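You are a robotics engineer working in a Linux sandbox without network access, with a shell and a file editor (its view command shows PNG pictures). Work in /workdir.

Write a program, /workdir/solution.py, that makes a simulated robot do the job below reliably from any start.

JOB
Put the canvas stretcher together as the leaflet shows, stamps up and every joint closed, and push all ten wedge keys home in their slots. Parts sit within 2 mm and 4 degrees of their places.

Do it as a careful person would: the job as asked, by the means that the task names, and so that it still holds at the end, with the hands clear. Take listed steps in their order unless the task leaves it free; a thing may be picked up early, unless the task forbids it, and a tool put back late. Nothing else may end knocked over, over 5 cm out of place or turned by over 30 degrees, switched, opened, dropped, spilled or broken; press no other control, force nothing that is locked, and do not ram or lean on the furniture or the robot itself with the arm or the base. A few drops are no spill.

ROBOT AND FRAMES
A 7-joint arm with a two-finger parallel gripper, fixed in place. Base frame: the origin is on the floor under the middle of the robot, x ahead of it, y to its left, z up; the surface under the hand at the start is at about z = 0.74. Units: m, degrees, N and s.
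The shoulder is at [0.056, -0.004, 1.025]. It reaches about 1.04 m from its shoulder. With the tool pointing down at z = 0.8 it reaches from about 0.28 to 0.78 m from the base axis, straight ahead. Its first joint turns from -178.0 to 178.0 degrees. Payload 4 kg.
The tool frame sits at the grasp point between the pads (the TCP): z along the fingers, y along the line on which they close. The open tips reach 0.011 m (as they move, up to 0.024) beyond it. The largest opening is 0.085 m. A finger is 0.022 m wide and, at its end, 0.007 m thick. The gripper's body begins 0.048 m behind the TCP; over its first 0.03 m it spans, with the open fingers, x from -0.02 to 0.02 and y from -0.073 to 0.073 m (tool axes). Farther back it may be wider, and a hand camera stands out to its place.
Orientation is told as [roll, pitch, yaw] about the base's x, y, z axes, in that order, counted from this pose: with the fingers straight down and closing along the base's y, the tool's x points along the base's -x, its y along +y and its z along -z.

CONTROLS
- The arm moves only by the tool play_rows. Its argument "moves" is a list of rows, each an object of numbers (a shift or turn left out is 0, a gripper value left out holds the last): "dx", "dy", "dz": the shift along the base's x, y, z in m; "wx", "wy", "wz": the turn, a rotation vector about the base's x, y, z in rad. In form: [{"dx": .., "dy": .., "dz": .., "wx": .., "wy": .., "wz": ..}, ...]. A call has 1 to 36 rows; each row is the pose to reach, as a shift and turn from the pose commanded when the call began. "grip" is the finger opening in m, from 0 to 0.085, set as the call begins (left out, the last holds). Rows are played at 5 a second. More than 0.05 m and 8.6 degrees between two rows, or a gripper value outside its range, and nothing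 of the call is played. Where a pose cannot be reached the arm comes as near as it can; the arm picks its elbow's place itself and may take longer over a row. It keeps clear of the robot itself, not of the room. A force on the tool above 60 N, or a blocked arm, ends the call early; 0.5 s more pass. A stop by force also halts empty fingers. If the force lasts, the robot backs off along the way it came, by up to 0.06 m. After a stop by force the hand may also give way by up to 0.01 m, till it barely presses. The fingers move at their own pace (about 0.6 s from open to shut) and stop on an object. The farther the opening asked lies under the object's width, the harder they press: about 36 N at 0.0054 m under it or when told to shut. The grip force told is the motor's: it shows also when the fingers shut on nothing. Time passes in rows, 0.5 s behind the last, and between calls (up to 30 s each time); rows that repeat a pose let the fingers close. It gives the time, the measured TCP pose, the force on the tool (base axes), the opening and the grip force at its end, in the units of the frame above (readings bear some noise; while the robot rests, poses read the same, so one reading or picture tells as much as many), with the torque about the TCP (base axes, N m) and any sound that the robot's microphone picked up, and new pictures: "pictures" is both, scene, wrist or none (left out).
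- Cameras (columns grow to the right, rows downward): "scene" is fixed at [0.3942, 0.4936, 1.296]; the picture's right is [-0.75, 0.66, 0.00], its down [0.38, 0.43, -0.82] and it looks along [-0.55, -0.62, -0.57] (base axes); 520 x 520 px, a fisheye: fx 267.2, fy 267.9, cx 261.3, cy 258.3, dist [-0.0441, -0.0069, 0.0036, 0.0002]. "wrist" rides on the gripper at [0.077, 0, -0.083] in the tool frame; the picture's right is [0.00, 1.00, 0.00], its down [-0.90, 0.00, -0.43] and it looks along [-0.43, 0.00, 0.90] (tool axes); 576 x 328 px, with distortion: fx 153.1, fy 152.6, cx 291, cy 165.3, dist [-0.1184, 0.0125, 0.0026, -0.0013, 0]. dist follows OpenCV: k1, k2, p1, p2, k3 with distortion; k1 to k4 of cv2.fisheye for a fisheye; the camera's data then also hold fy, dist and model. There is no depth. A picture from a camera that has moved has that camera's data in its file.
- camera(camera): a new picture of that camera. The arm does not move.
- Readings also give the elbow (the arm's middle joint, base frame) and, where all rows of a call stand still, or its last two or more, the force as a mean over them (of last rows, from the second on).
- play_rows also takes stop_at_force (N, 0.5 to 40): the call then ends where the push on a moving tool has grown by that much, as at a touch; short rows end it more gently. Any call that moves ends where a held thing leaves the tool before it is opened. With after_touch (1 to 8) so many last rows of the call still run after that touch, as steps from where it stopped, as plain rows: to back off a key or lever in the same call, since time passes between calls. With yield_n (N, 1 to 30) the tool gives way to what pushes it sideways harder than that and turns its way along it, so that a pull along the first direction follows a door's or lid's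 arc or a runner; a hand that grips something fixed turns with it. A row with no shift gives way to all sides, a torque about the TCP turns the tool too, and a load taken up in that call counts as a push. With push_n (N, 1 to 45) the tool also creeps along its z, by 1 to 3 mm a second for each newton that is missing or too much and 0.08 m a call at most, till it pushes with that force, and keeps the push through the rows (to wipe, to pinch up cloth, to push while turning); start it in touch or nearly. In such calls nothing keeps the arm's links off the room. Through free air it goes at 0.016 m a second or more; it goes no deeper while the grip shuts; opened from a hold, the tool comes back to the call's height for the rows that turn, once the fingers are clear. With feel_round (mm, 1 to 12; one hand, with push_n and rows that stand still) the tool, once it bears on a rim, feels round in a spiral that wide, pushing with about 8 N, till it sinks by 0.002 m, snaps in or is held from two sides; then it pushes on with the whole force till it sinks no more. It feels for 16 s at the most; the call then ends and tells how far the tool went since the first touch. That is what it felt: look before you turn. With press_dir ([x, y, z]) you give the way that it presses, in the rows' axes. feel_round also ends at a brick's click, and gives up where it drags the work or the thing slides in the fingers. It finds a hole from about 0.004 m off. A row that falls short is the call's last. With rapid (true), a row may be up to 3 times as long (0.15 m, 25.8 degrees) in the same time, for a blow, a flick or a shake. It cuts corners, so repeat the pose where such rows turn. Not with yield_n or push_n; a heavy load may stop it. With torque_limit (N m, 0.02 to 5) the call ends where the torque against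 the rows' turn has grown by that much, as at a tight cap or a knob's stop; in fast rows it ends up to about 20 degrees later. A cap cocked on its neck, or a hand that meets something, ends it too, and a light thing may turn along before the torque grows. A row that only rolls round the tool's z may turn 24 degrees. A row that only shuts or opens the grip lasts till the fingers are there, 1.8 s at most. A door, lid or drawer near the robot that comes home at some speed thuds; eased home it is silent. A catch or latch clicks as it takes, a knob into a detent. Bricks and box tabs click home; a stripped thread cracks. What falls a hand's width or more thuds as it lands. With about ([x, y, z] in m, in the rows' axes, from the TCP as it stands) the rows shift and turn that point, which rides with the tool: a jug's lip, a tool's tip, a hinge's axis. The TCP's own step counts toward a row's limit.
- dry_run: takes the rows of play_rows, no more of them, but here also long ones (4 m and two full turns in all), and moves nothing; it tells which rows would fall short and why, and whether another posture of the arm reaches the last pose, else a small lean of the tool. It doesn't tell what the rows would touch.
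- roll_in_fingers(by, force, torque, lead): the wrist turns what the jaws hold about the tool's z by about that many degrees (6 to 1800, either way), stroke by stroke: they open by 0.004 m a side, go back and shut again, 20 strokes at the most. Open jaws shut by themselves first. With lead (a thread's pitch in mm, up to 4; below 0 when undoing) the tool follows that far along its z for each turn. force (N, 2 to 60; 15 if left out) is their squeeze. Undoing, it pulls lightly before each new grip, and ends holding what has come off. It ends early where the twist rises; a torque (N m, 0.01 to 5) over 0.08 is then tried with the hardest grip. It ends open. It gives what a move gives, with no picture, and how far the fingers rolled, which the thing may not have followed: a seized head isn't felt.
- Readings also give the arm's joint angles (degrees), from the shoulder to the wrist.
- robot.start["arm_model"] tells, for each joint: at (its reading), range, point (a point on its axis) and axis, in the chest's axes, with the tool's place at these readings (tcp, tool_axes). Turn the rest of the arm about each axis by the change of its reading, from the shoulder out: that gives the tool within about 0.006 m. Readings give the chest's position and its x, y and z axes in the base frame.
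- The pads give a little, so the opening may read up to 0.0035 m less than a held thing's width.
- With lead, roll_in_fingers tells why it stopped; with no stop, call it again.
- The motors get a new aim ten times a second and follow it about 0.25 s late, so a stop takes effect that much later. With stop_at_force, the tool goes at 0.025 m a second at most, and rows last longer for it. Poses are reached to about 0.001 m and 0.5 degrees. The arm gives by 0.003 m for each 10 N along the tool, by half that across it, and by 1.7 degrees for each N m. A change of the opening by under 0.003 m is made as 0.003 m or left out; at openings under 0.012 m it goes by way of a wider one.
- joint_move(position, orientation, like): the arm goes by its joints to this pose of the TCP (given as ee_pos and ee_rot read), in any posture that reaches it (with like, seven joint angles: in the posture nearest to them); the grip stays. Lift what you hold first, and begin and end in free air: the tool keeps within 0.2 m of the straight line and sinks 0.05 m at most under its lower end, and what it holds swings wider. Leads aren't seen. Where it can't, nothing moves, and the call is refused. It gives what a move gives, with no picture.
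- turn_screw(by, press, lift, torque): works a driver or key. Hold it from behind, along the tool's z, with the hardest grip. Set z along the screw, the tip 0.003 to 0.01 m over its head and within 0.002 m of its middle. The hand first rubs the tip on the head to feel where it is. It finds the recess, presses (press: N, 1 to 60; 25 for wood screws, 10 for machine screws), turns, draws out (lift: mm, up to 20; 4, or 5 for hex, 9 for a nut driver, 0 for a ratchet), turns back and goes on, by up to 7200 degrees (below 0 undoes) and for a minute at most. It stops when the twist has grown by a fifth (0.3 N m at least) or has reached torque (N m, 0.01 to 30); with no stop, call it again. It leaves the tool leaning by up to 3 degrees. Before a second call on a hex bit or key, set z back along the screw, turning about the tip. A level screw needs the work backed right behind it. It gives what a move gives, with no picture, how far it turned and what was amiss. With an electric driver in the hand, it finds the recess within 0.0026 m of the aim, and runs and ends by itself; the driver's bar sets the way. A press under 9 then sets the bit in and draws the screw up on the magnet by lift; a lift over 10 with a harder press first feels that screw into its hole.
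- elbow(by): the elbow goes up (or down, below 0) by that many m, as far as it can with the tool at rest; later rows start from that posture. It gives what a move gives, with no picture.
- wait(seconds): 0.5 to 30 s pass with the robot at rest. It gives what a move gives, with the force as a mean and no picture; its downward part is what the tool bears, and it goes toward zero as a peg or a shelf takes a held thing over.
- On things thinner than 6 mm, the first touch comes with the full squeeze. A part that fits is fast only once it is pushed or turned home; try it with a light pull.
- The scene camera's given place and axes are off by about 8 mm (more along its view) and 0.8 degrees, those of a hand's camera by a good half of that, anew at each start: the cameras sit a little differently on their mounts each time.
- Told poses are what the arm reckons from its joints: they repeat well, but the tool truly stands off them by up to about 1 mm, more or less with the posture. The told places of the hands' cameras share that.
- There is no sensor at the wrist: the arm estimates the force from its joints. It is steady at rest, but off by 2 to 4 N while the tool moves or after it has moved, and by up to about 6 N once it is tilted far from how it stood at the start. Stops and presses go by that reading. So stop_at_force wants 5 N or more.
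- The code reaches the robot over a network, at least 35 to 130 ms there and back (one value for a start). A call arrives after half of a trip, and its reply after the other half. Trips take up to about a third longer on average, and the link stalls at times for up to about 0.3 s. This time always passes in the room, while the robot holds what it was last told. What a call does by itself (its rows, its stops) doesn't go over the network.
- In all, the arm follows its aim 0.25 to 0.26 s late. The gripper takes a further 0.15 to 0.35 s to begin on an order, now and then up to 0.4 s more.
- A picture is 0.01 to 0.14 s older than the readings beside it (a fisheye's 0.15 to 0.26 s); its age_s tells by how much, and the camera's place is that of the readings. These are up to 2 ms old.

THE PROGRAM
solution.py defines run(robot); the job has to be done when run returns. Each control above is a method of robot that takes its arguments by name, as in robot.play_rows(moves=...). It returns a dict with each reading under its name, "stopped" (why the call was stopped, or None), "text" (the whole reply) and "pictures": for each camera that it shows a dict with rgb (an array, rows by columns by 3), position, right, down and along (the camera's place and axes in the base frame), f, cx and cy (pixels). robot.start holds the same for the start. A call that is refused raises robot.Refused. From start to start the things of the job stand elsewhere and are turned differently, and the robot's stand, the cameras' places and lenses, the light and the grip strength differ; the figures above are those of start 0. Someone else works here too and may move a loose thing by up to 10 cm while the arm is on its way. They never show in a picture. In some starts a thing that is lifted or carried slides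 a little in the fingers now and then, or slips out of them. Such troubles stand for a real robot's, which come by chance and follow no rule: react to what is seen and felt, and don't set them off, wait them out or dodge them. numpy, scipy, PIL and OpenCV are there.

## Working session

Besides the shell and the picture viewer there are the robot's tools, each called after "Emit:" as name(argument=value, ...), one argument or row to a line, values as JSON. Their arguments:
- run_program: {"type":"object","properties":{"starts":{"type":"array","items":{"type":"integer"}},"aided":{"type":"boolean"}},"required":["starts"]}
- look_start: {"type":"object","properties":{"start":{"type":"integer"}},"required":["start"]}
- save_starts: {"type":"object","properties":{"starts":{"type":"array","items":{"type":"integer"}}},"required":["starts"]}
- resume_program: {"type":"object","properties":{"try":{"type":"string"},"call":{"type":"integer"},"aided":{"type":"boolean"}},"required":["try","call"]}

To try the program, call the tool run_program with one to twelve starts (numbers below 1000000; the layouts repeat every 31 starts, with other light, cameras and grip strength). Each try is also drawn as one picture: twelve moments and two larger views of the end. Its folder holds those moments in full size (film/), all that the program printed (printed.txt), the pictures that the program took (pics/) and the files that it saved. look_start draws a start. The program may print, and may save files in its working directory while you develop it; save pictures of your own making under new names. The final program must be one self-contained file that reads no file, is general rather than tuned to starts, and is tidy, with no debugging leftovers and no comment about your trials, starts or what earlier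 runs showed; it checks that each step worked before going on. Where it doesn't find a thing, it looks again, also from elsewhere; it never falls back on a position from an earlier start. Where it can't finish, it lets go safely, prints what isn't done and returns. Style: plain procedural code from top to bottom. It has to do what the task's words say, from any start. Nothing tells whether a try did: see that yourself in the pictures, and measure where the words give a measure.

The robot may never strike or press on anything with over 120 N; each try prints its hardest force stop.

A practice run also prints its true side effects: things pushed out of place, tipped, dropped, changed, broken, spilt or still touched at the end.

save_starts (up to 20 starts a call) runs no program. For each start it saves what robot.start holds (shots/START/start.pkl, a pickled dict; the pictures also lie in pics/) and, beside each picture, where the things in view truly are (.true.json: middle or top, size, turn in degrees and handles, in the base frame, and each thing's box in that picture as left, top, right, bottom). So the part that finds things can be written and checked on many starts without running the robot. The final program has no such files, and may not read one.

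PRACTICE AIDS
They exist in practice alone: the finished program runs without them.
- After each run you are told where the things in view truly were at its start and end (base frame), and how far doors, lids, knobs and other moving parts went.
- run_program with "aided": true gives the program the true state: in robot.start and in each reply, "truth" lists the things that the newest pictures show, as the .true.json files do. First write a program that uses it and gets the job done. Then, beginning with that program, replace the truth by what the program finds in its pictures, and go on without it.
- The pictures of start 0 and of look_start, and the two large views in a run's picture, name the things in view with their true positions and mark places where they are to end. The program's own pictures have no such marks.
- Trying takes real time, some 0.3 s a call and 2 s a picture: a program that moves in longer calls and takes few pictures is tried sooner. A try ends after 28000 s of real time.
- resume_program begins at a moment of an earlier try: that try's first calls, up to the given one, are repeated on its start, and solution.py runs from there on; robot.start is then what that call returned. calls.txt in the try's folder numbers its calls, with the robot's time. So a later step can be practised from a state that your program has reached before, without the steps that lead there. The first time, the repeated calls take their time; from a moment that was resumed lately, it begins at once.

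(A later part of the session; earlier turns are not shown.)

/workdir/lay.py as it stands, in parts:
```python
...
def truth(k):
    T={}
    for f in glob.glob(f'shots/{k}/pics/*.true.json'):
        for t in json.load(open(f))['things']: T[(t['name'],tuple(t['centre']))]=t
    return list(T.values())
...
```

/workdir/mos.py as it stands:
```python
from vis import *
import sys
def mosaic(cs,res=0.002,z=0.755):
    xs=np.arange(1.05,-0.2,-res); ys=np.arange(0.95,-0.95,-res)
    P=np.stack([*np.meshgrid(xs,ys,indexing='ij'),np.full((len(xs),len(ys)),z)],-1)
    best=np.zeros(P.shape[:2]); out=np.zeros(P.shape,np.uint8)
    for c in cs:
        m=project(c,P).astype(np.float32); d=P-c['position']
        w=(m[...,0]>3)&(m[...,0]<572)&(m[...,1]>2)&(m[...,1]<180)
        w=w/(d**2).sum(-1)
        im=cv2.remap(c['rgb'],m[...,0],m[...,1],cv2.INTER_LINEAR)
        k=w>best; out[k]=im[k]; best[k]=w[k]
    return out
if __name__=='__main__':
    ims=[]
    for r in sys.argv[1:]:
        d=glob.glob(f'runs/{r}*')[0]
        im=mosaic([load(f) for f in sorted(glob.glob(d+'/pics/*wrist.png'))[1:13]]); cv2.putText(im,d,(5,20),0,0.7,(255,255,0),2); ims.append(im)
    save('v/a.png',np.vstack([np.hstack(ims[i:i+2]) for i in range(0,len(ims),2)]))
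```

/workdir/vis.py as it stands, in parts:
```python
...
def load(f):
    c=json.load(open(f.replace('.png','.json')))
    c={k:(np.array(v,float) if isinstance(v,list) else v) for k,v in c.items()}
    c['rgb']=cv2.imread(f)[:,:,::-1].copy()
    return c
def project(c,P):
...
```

View /workdir/v/a.png

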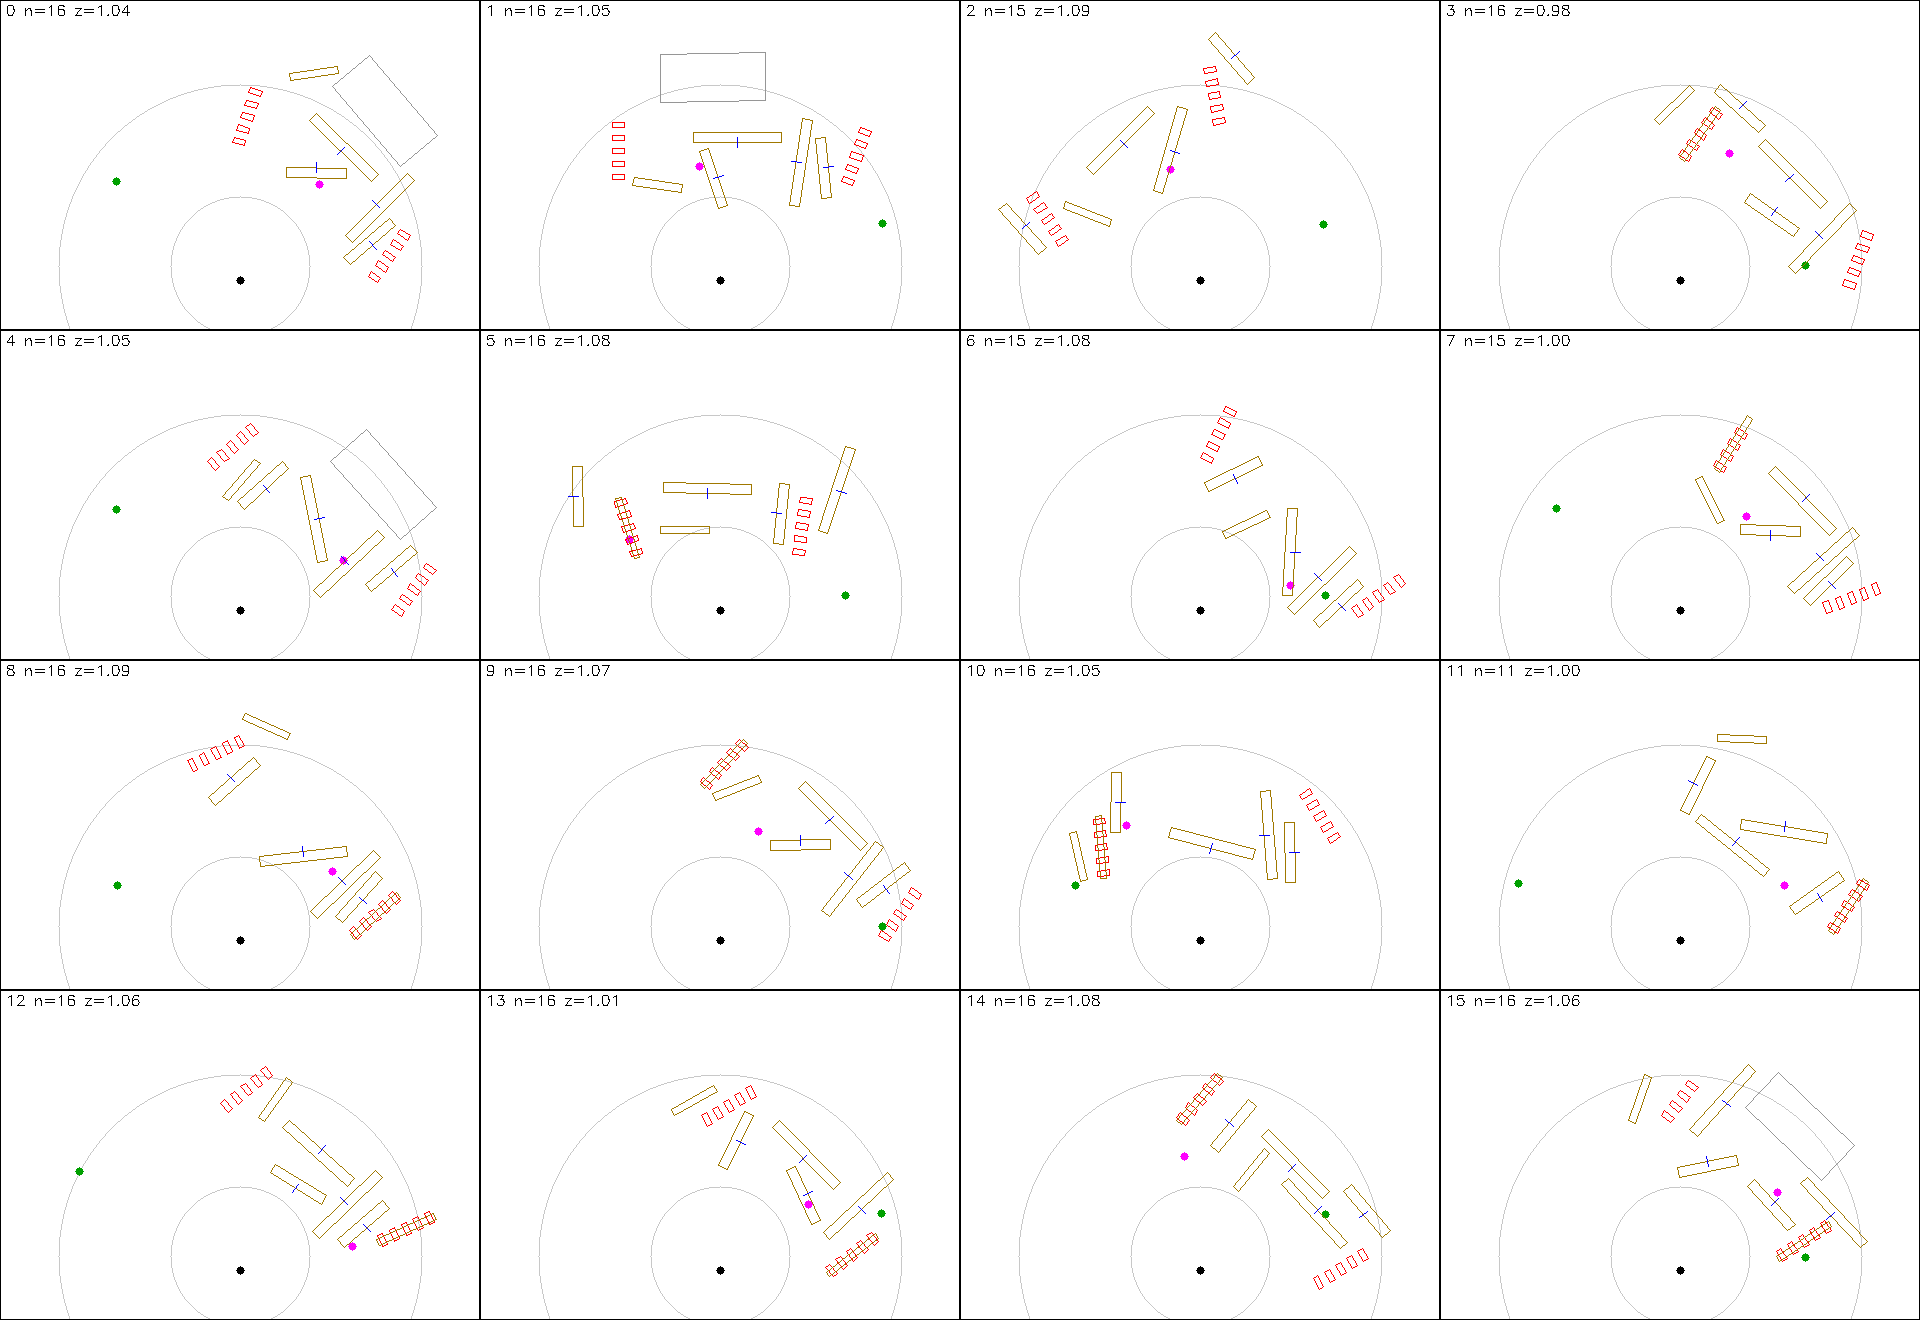

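```bash
cd /workdir; sed -i "s#glob.glob(f'runs/{r}\*')\[0\]#'runs/'+r#" mos.py; python mos.py 012_start5 013_start0 013_start2 013_start3 013_start4 013_start6 && cp v/a.png v/b.png && python mos.py 013_start8 013_start10 013_start11 013_start14 013_start15 013_start15
```

```text
(no output)
```

View /workdir/v/b.png

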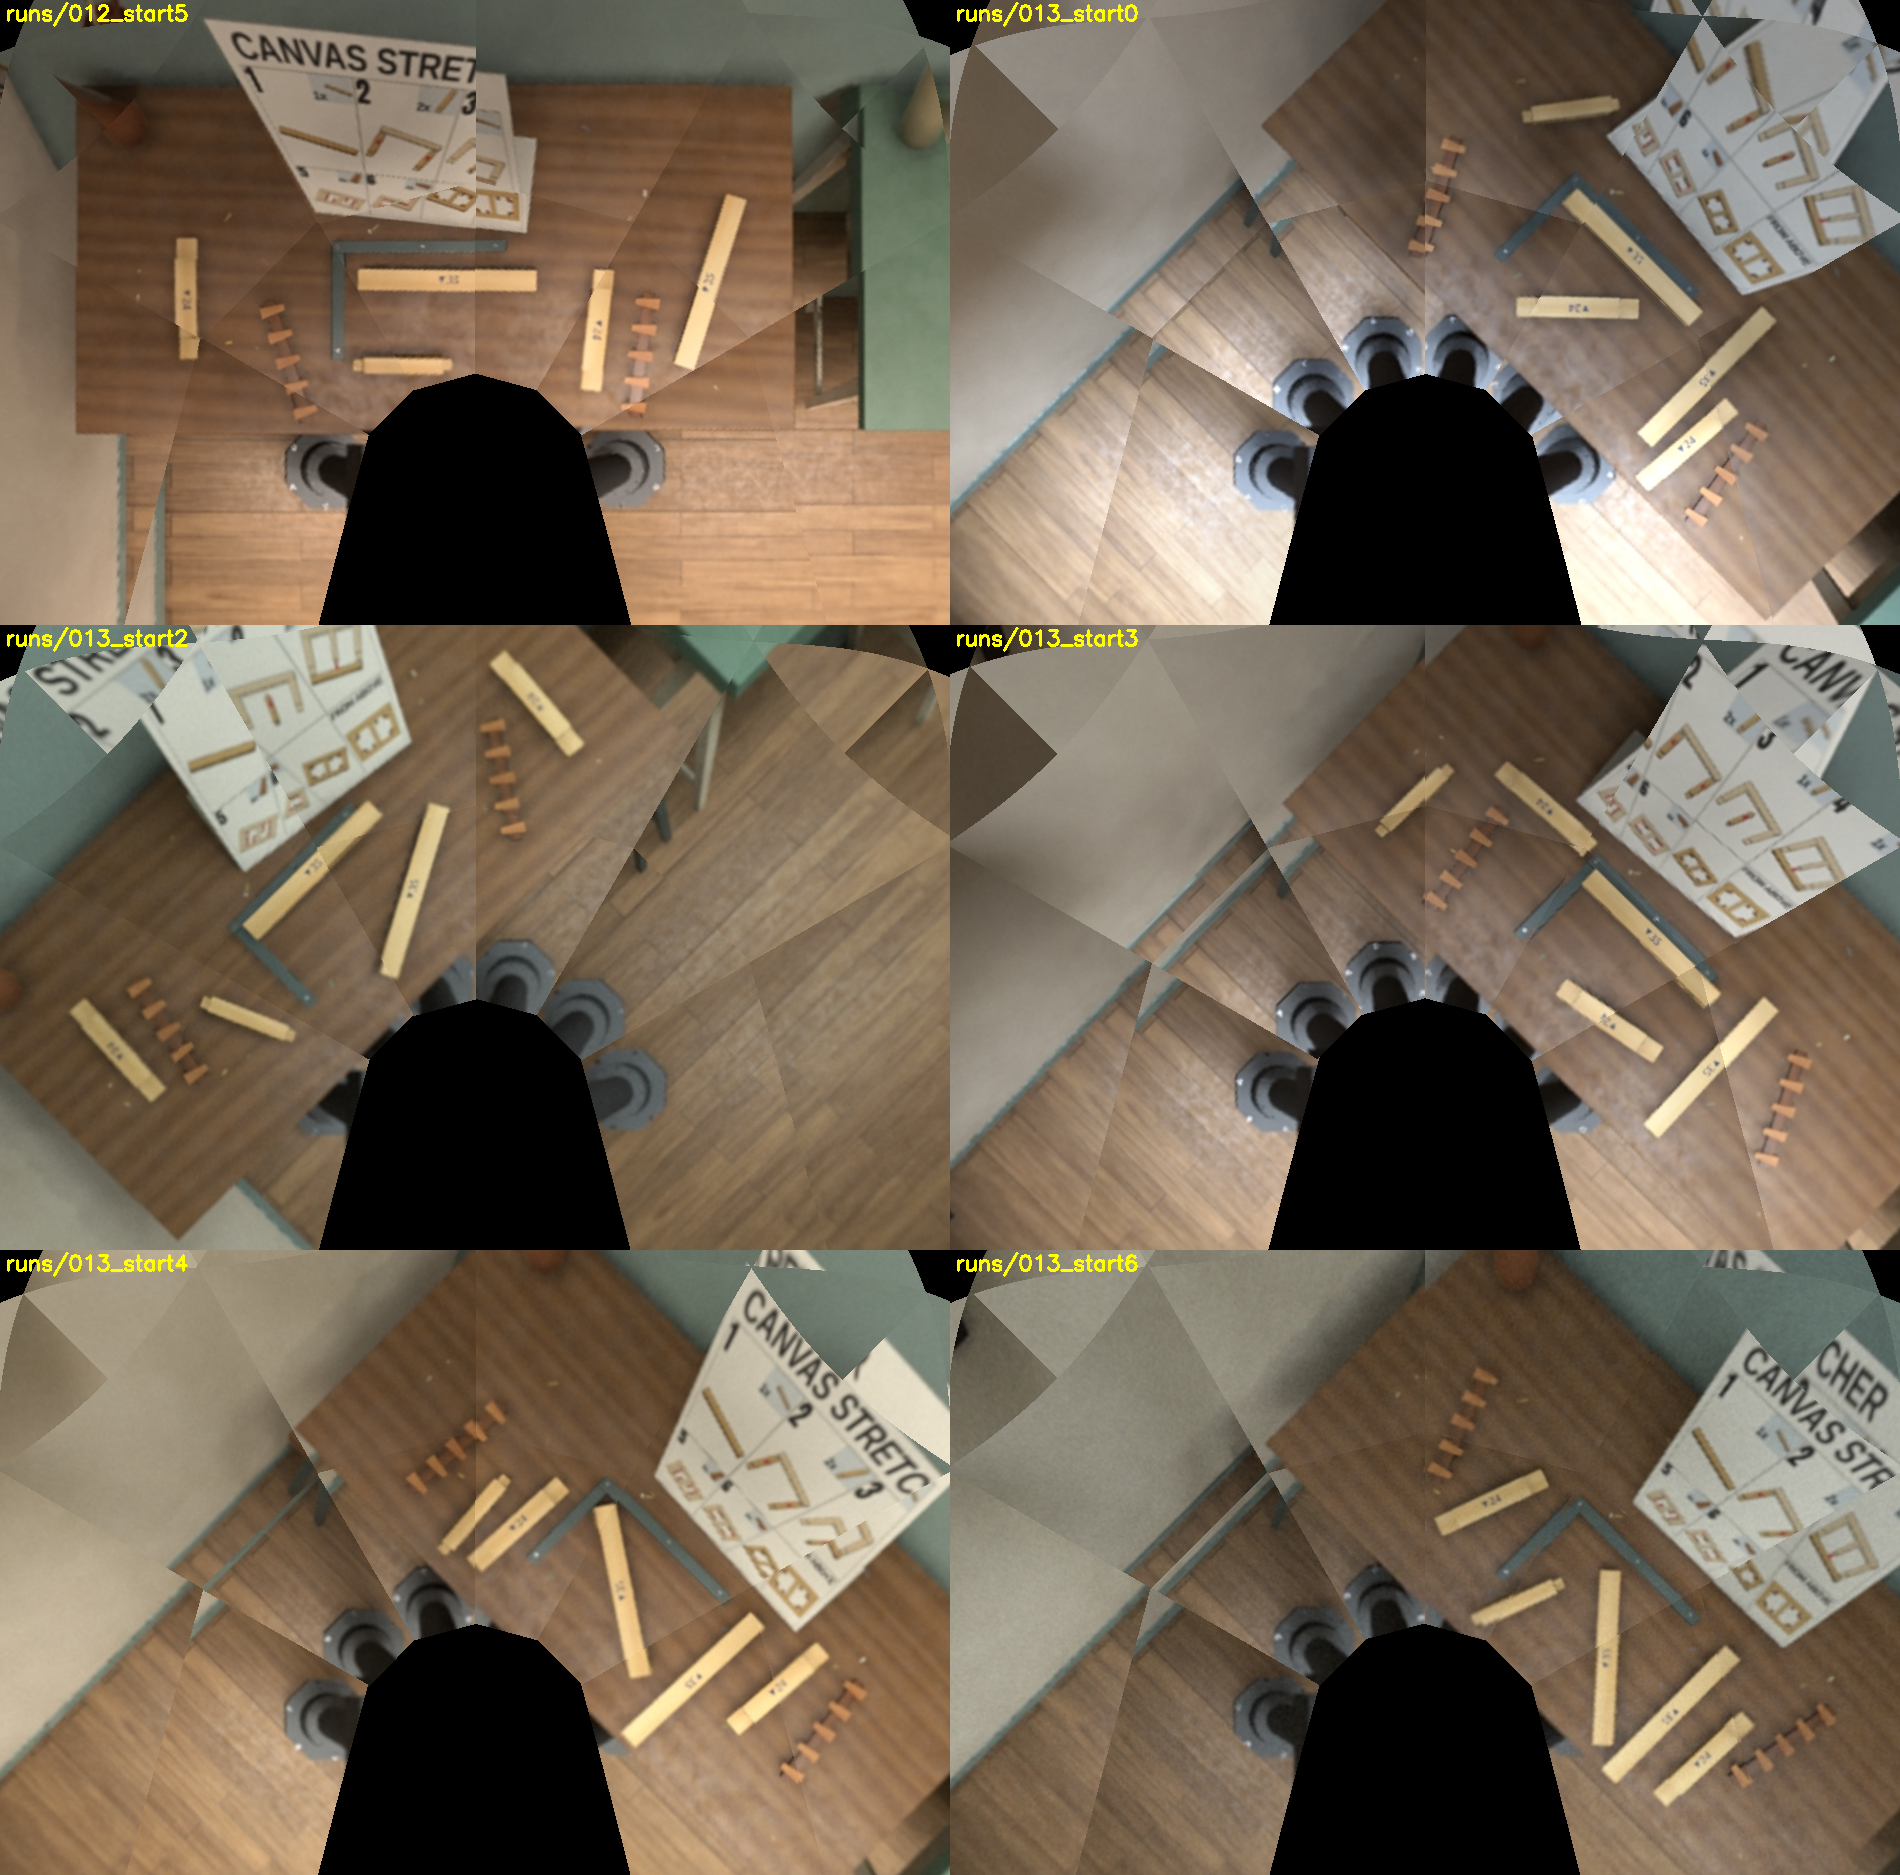

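View /workdir/v/a.png

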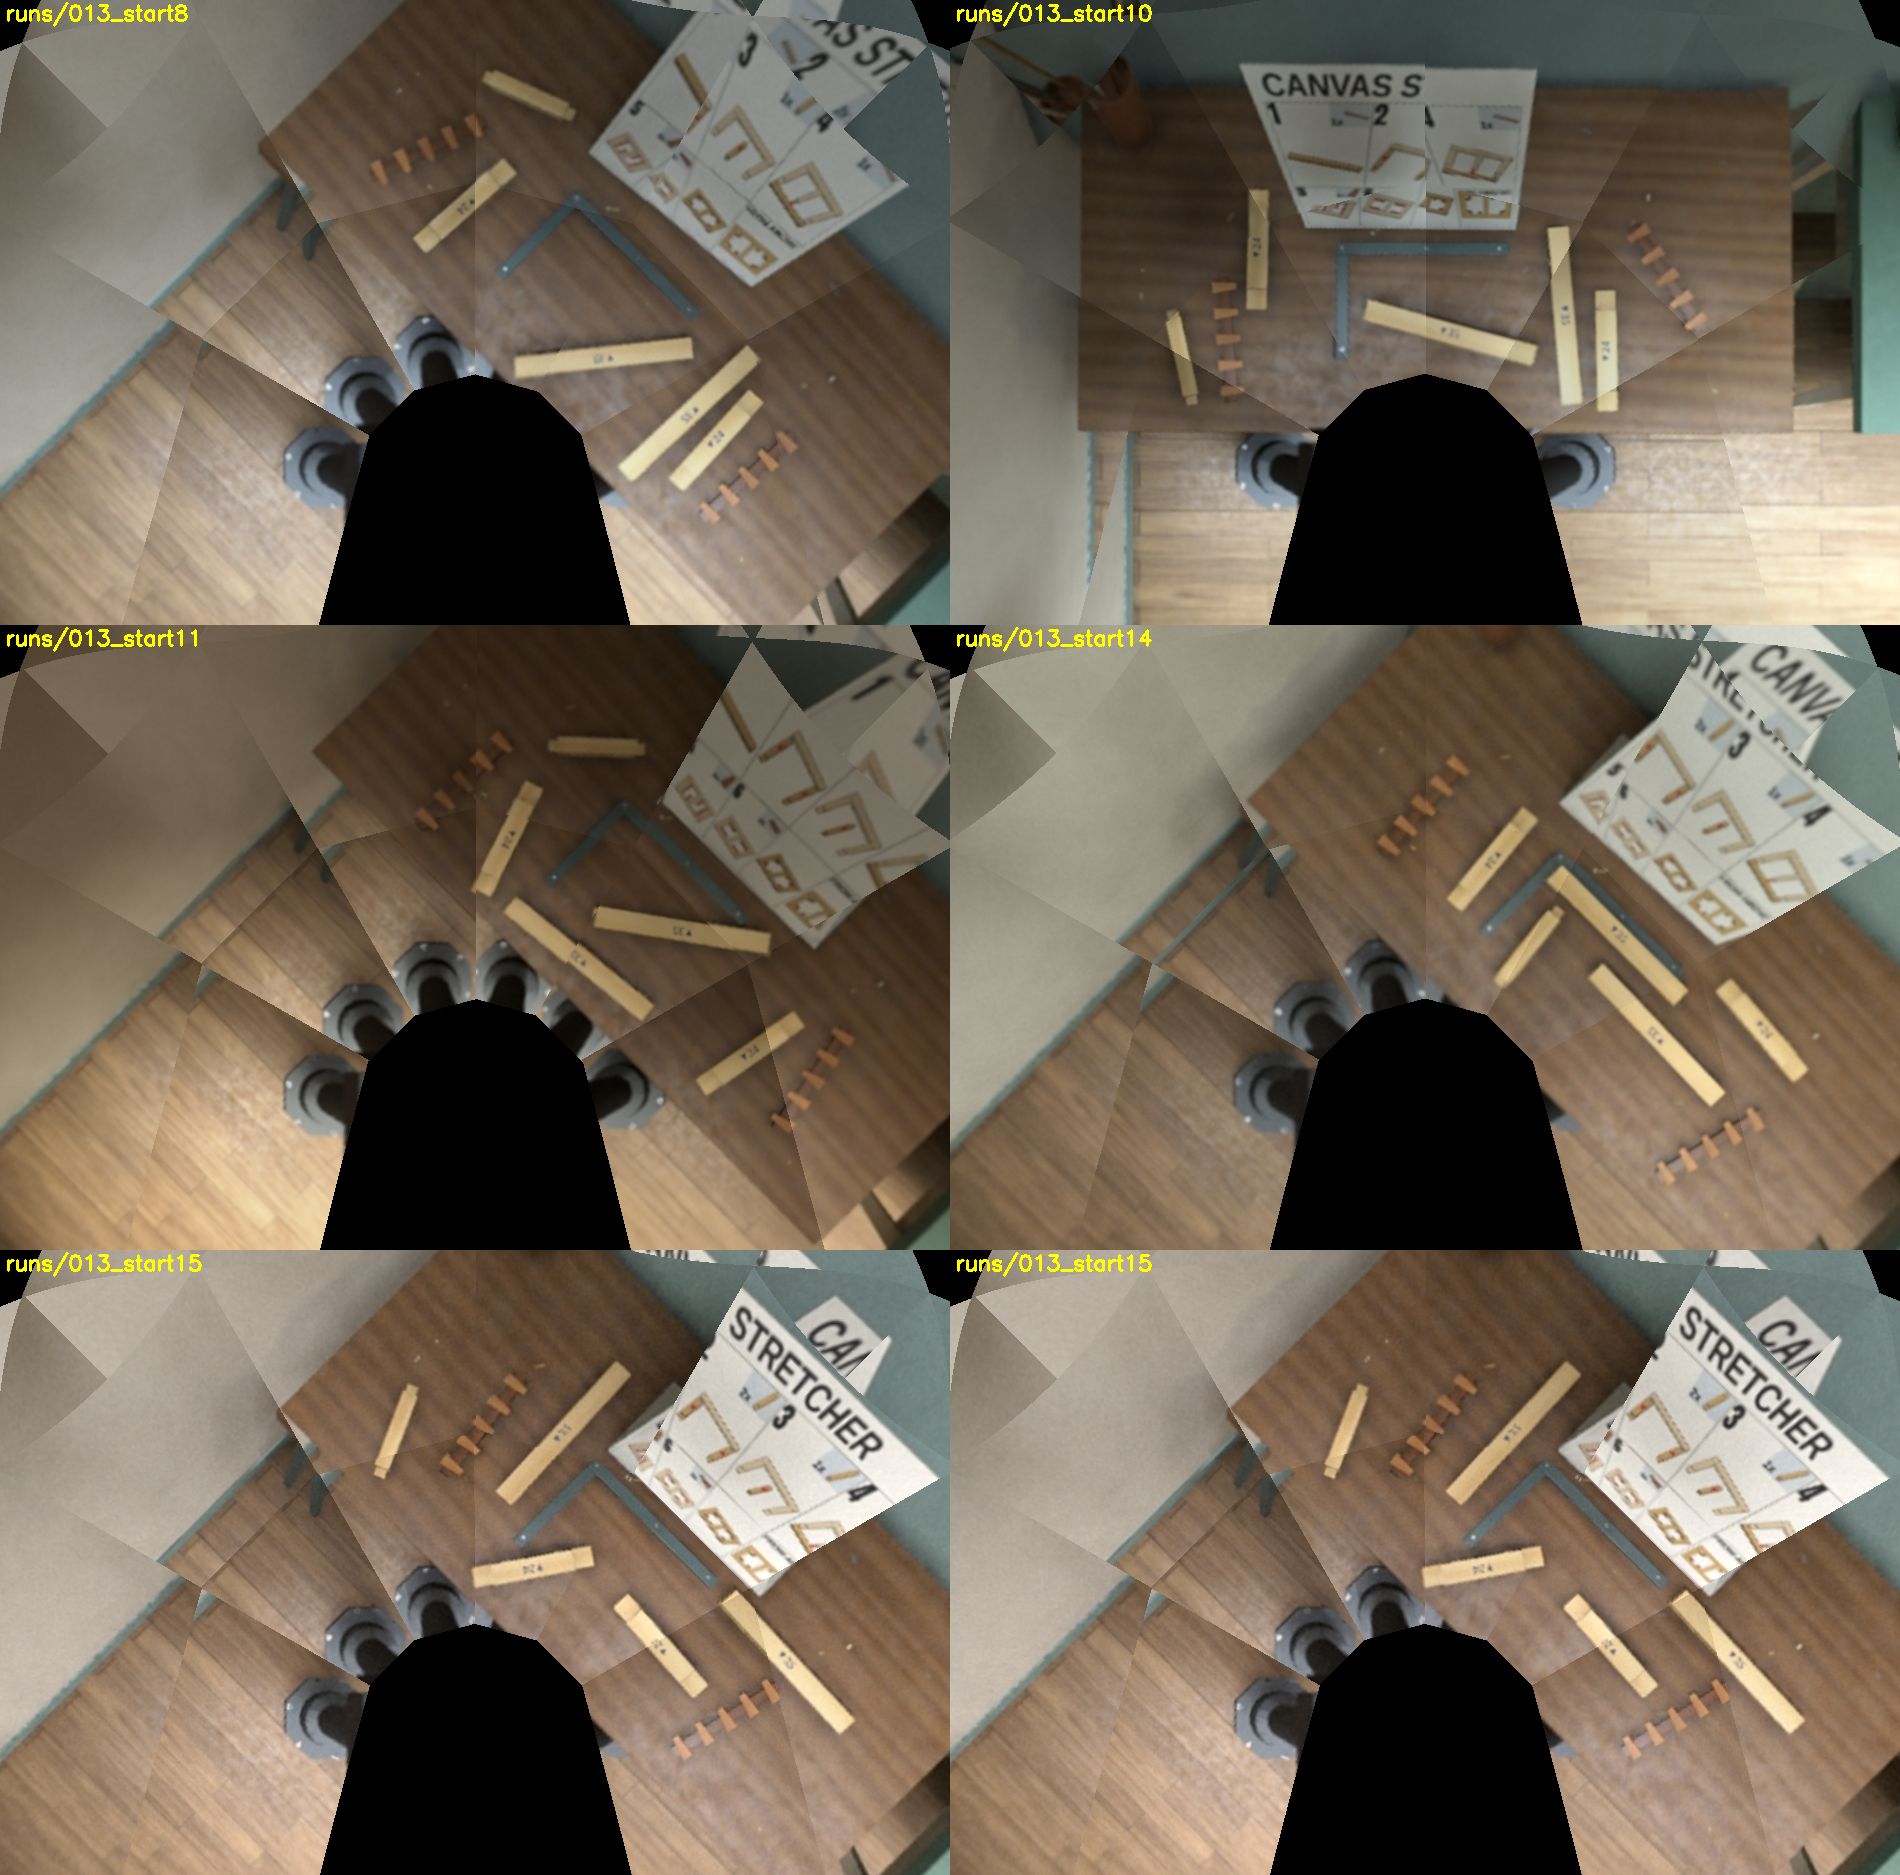

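```bash
cd /workdir; cat > m6.py <<'E'
from vis import *
for d in sorted(glob.glob('runs/01[23]_*')):
    cs=[load(f) for f in sorted(glob.glob(d+'/pics/*wrist.png'))[1:13]]
    T=json.load(open(d+'/truth.json'))
    def col(P):
        best=None
        for c in cs:
            m=project(c,np.array(P)); 
            if m[:,0].min()>5 and m[:,0].max()<570 and m[:,1].min()>3 and m[:,1].max()<180:
                dd=np.linalg.norm(np.mean(P,0)-c['position'])
                if best is None or dd<best[0]: best=(dd,np.array([c['rgb'][int(v+.5),int(u+.5)] for u,v in m],float))
        return None if best is None else best[1]
    out={'bar':[],'key':[],'tab':[],'tabk':[]}
    for t in T:
        a=np.radians(t['yaw']);ex=np.array([np.cos(a),np.sin(a),0]);ey=np.array([-ex[1],ex[0],0]);c=np.array(t['centre'])
        if 'bar' in t['name']:
            x=col([c+ex*s+[0,0,.01] for s in (-.06,-.05,.05,.06)]+[c+ex*s+ey*w for s in (-.05,.05) for w in (-.036,.036)])
            if x is not None: out['bar'].append(np.log(np.median(x[:4],0)/np.median(x[4:],0))); out['tab'].append(np.median(x[4:],0))
        if t['name']=='wedge key':
            x=col([c+ey*s for s in (-.01,-.005,0,.005)]+[c+ey*s+ex*w for s in (-.04,.04) for w in (-.01,.01)])
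            if x is not None: out['key'].append(np.log(np.median(x[:4],0)/np.median(x[4:],0)))
    print(d[5:],'tab',np.median(out['tab'],0),'bar',np.min(out['bar'],0).round(2),np.max(out['bar'],0).round(2),'key',np.min(out['key'],0).round(2),np.median(out['key'],0).round(2), [ (t['size']) for t in T if t['name']=='key rest'][:1],cs[0]['f'].__round__(0),np.round(cs[0]['dist'],3))
E
python m6.py; python - <<'E'
import cv2,numpy as np
ims=[cv2.resize(cv2.imread(f'/workdir/runs/{f}_wrist.png')[60:260,170:410],None,fx=2.5,fy=2.5,interpolation=cv2.INTER_CUBIC) for f in ('010_start1/pics/158','010_start1/pics/162','010_start1/pics/173','010_start1/pics/184','010_start1/pics/187','010_start1/pics/189')]
cv2.imwrite('/workdir/v/a.png',np.vstack([np.hstack(ims[:3]),np.hstack(ims[3:])]))
E
```

```text
012_start5 tab [132.5 101.   78.5] bar [0.52 0.57 0.4 ] [0.65 0.74 0.7 ] key [ 0.15  0.04 -0.05] [0.3  0.22 0.11] [[0.024, 0.25, 0.009]] 153.0 [-0.118  0.012  0.003 -0.001  0.   ]
013_start0 tab [105.5  90.5  79. ] bar [0.52 0.63 0.51] [0.79 0.91 0.89] key [0.2  0.11 0.  ] [0.3  0.21 0.1 ] [[0.024, 0.25, 0.009]] 153.0 [-0.118  0.012  0.003 -0.001  0.   ]
013_start10 tab [91. 79. 69.] bar [0.59 0.66 0.56] [0.78 0.86 0.74] key [0.29 0.18 0.04] [0.36 0.26 0.12] [[0.024, 0.25, 0.009]] 153.0 [-0.118  0.012  0.003 -0.001  0.   ]
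013_start11 tab [71.5 55.5 41.5] bar [0.67 0.74 0.63] [0.82 0.97 0.98] key [ 0.18  0.05 -0.1 ] [0.3  0.22 0.13] [[0.024, 0.25, 0.009]] 153.0 [-0.118  0.012  0.003 -0.001  0.   ]
013_start14 tab [106.  87.  66.] bar [0.61 0.67 0.58] [0.84 0.85 0.77] key [0.15 0.08 0.01] [0.32 0.23 0.11] [[0.024, 0.25, 0.009]] 153.0 [-0.118  0.012  0.003 -0.001  0.   ]
013_start15 tab [124.5 100.   81.5] bar [0.55 0.62 0.44] [0.72 0.79 0.72] key [ 0.07 -0.04 -0.19] [0.29 0.2  0.1 ] [[0.024, 0.25, 0.009]] 153.0 [-0.118  0.012  0.003 -0.001  0.   ]
013_start2 tab [100.   81.5  62.5] bar [0.66 0.7  0.54] [0.8  0.9  0.88] key [ 0.06 -0.09 -0.27] [0.36 0.27 0.15] [[0.024, 0.25, 0.009]] 153.0 [-0.118  0.012  0.003 -0.001  0.   ]
013_start3 tab [96.5 93.  79.5] bar [0.65 0.66 0.46] [0.78 0.81 0.66] key [0.27 0.17 0.06] [0.31 0.22 0.09] [[0.024, 0.25, 0.009]] 153.0 [-0.118  0.012  0.003 -0.001  0.   ]
013_start4 tab [128. 100.  75.] bar [0.59 0.68 0.59] [0.75 0.81 0.73] key [0.25 0.16 0.02] [0.3  0.22 0.11] [[0.024, 0.25, 0.009]] 153.0 [-0.118  0.012  0.003 -0.001  0.   ]
013_start6 tab [106.5  85.   68. ] bar [0.66 0.72 0.6 ] [0.82 0.9  0.8 ] key [0.24 0.12 0.03] [0.37 0.26 0.13] [[0.024, 0.25, 0.009]] 153.0 [-0.118  0.012  0.003 -0.001  0.   ]
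013_start8 tab [103.5  89.   78.5] bar [0.67 0.74 0.62] [0.78 0.92 0.88] key [0.27 0.18 0.05] [0.35 0.25 0.11] [[0.024, 0.25, 0.009]] 153.0 [-0.118  0.012  0.003 -0.001  0.   ]
```

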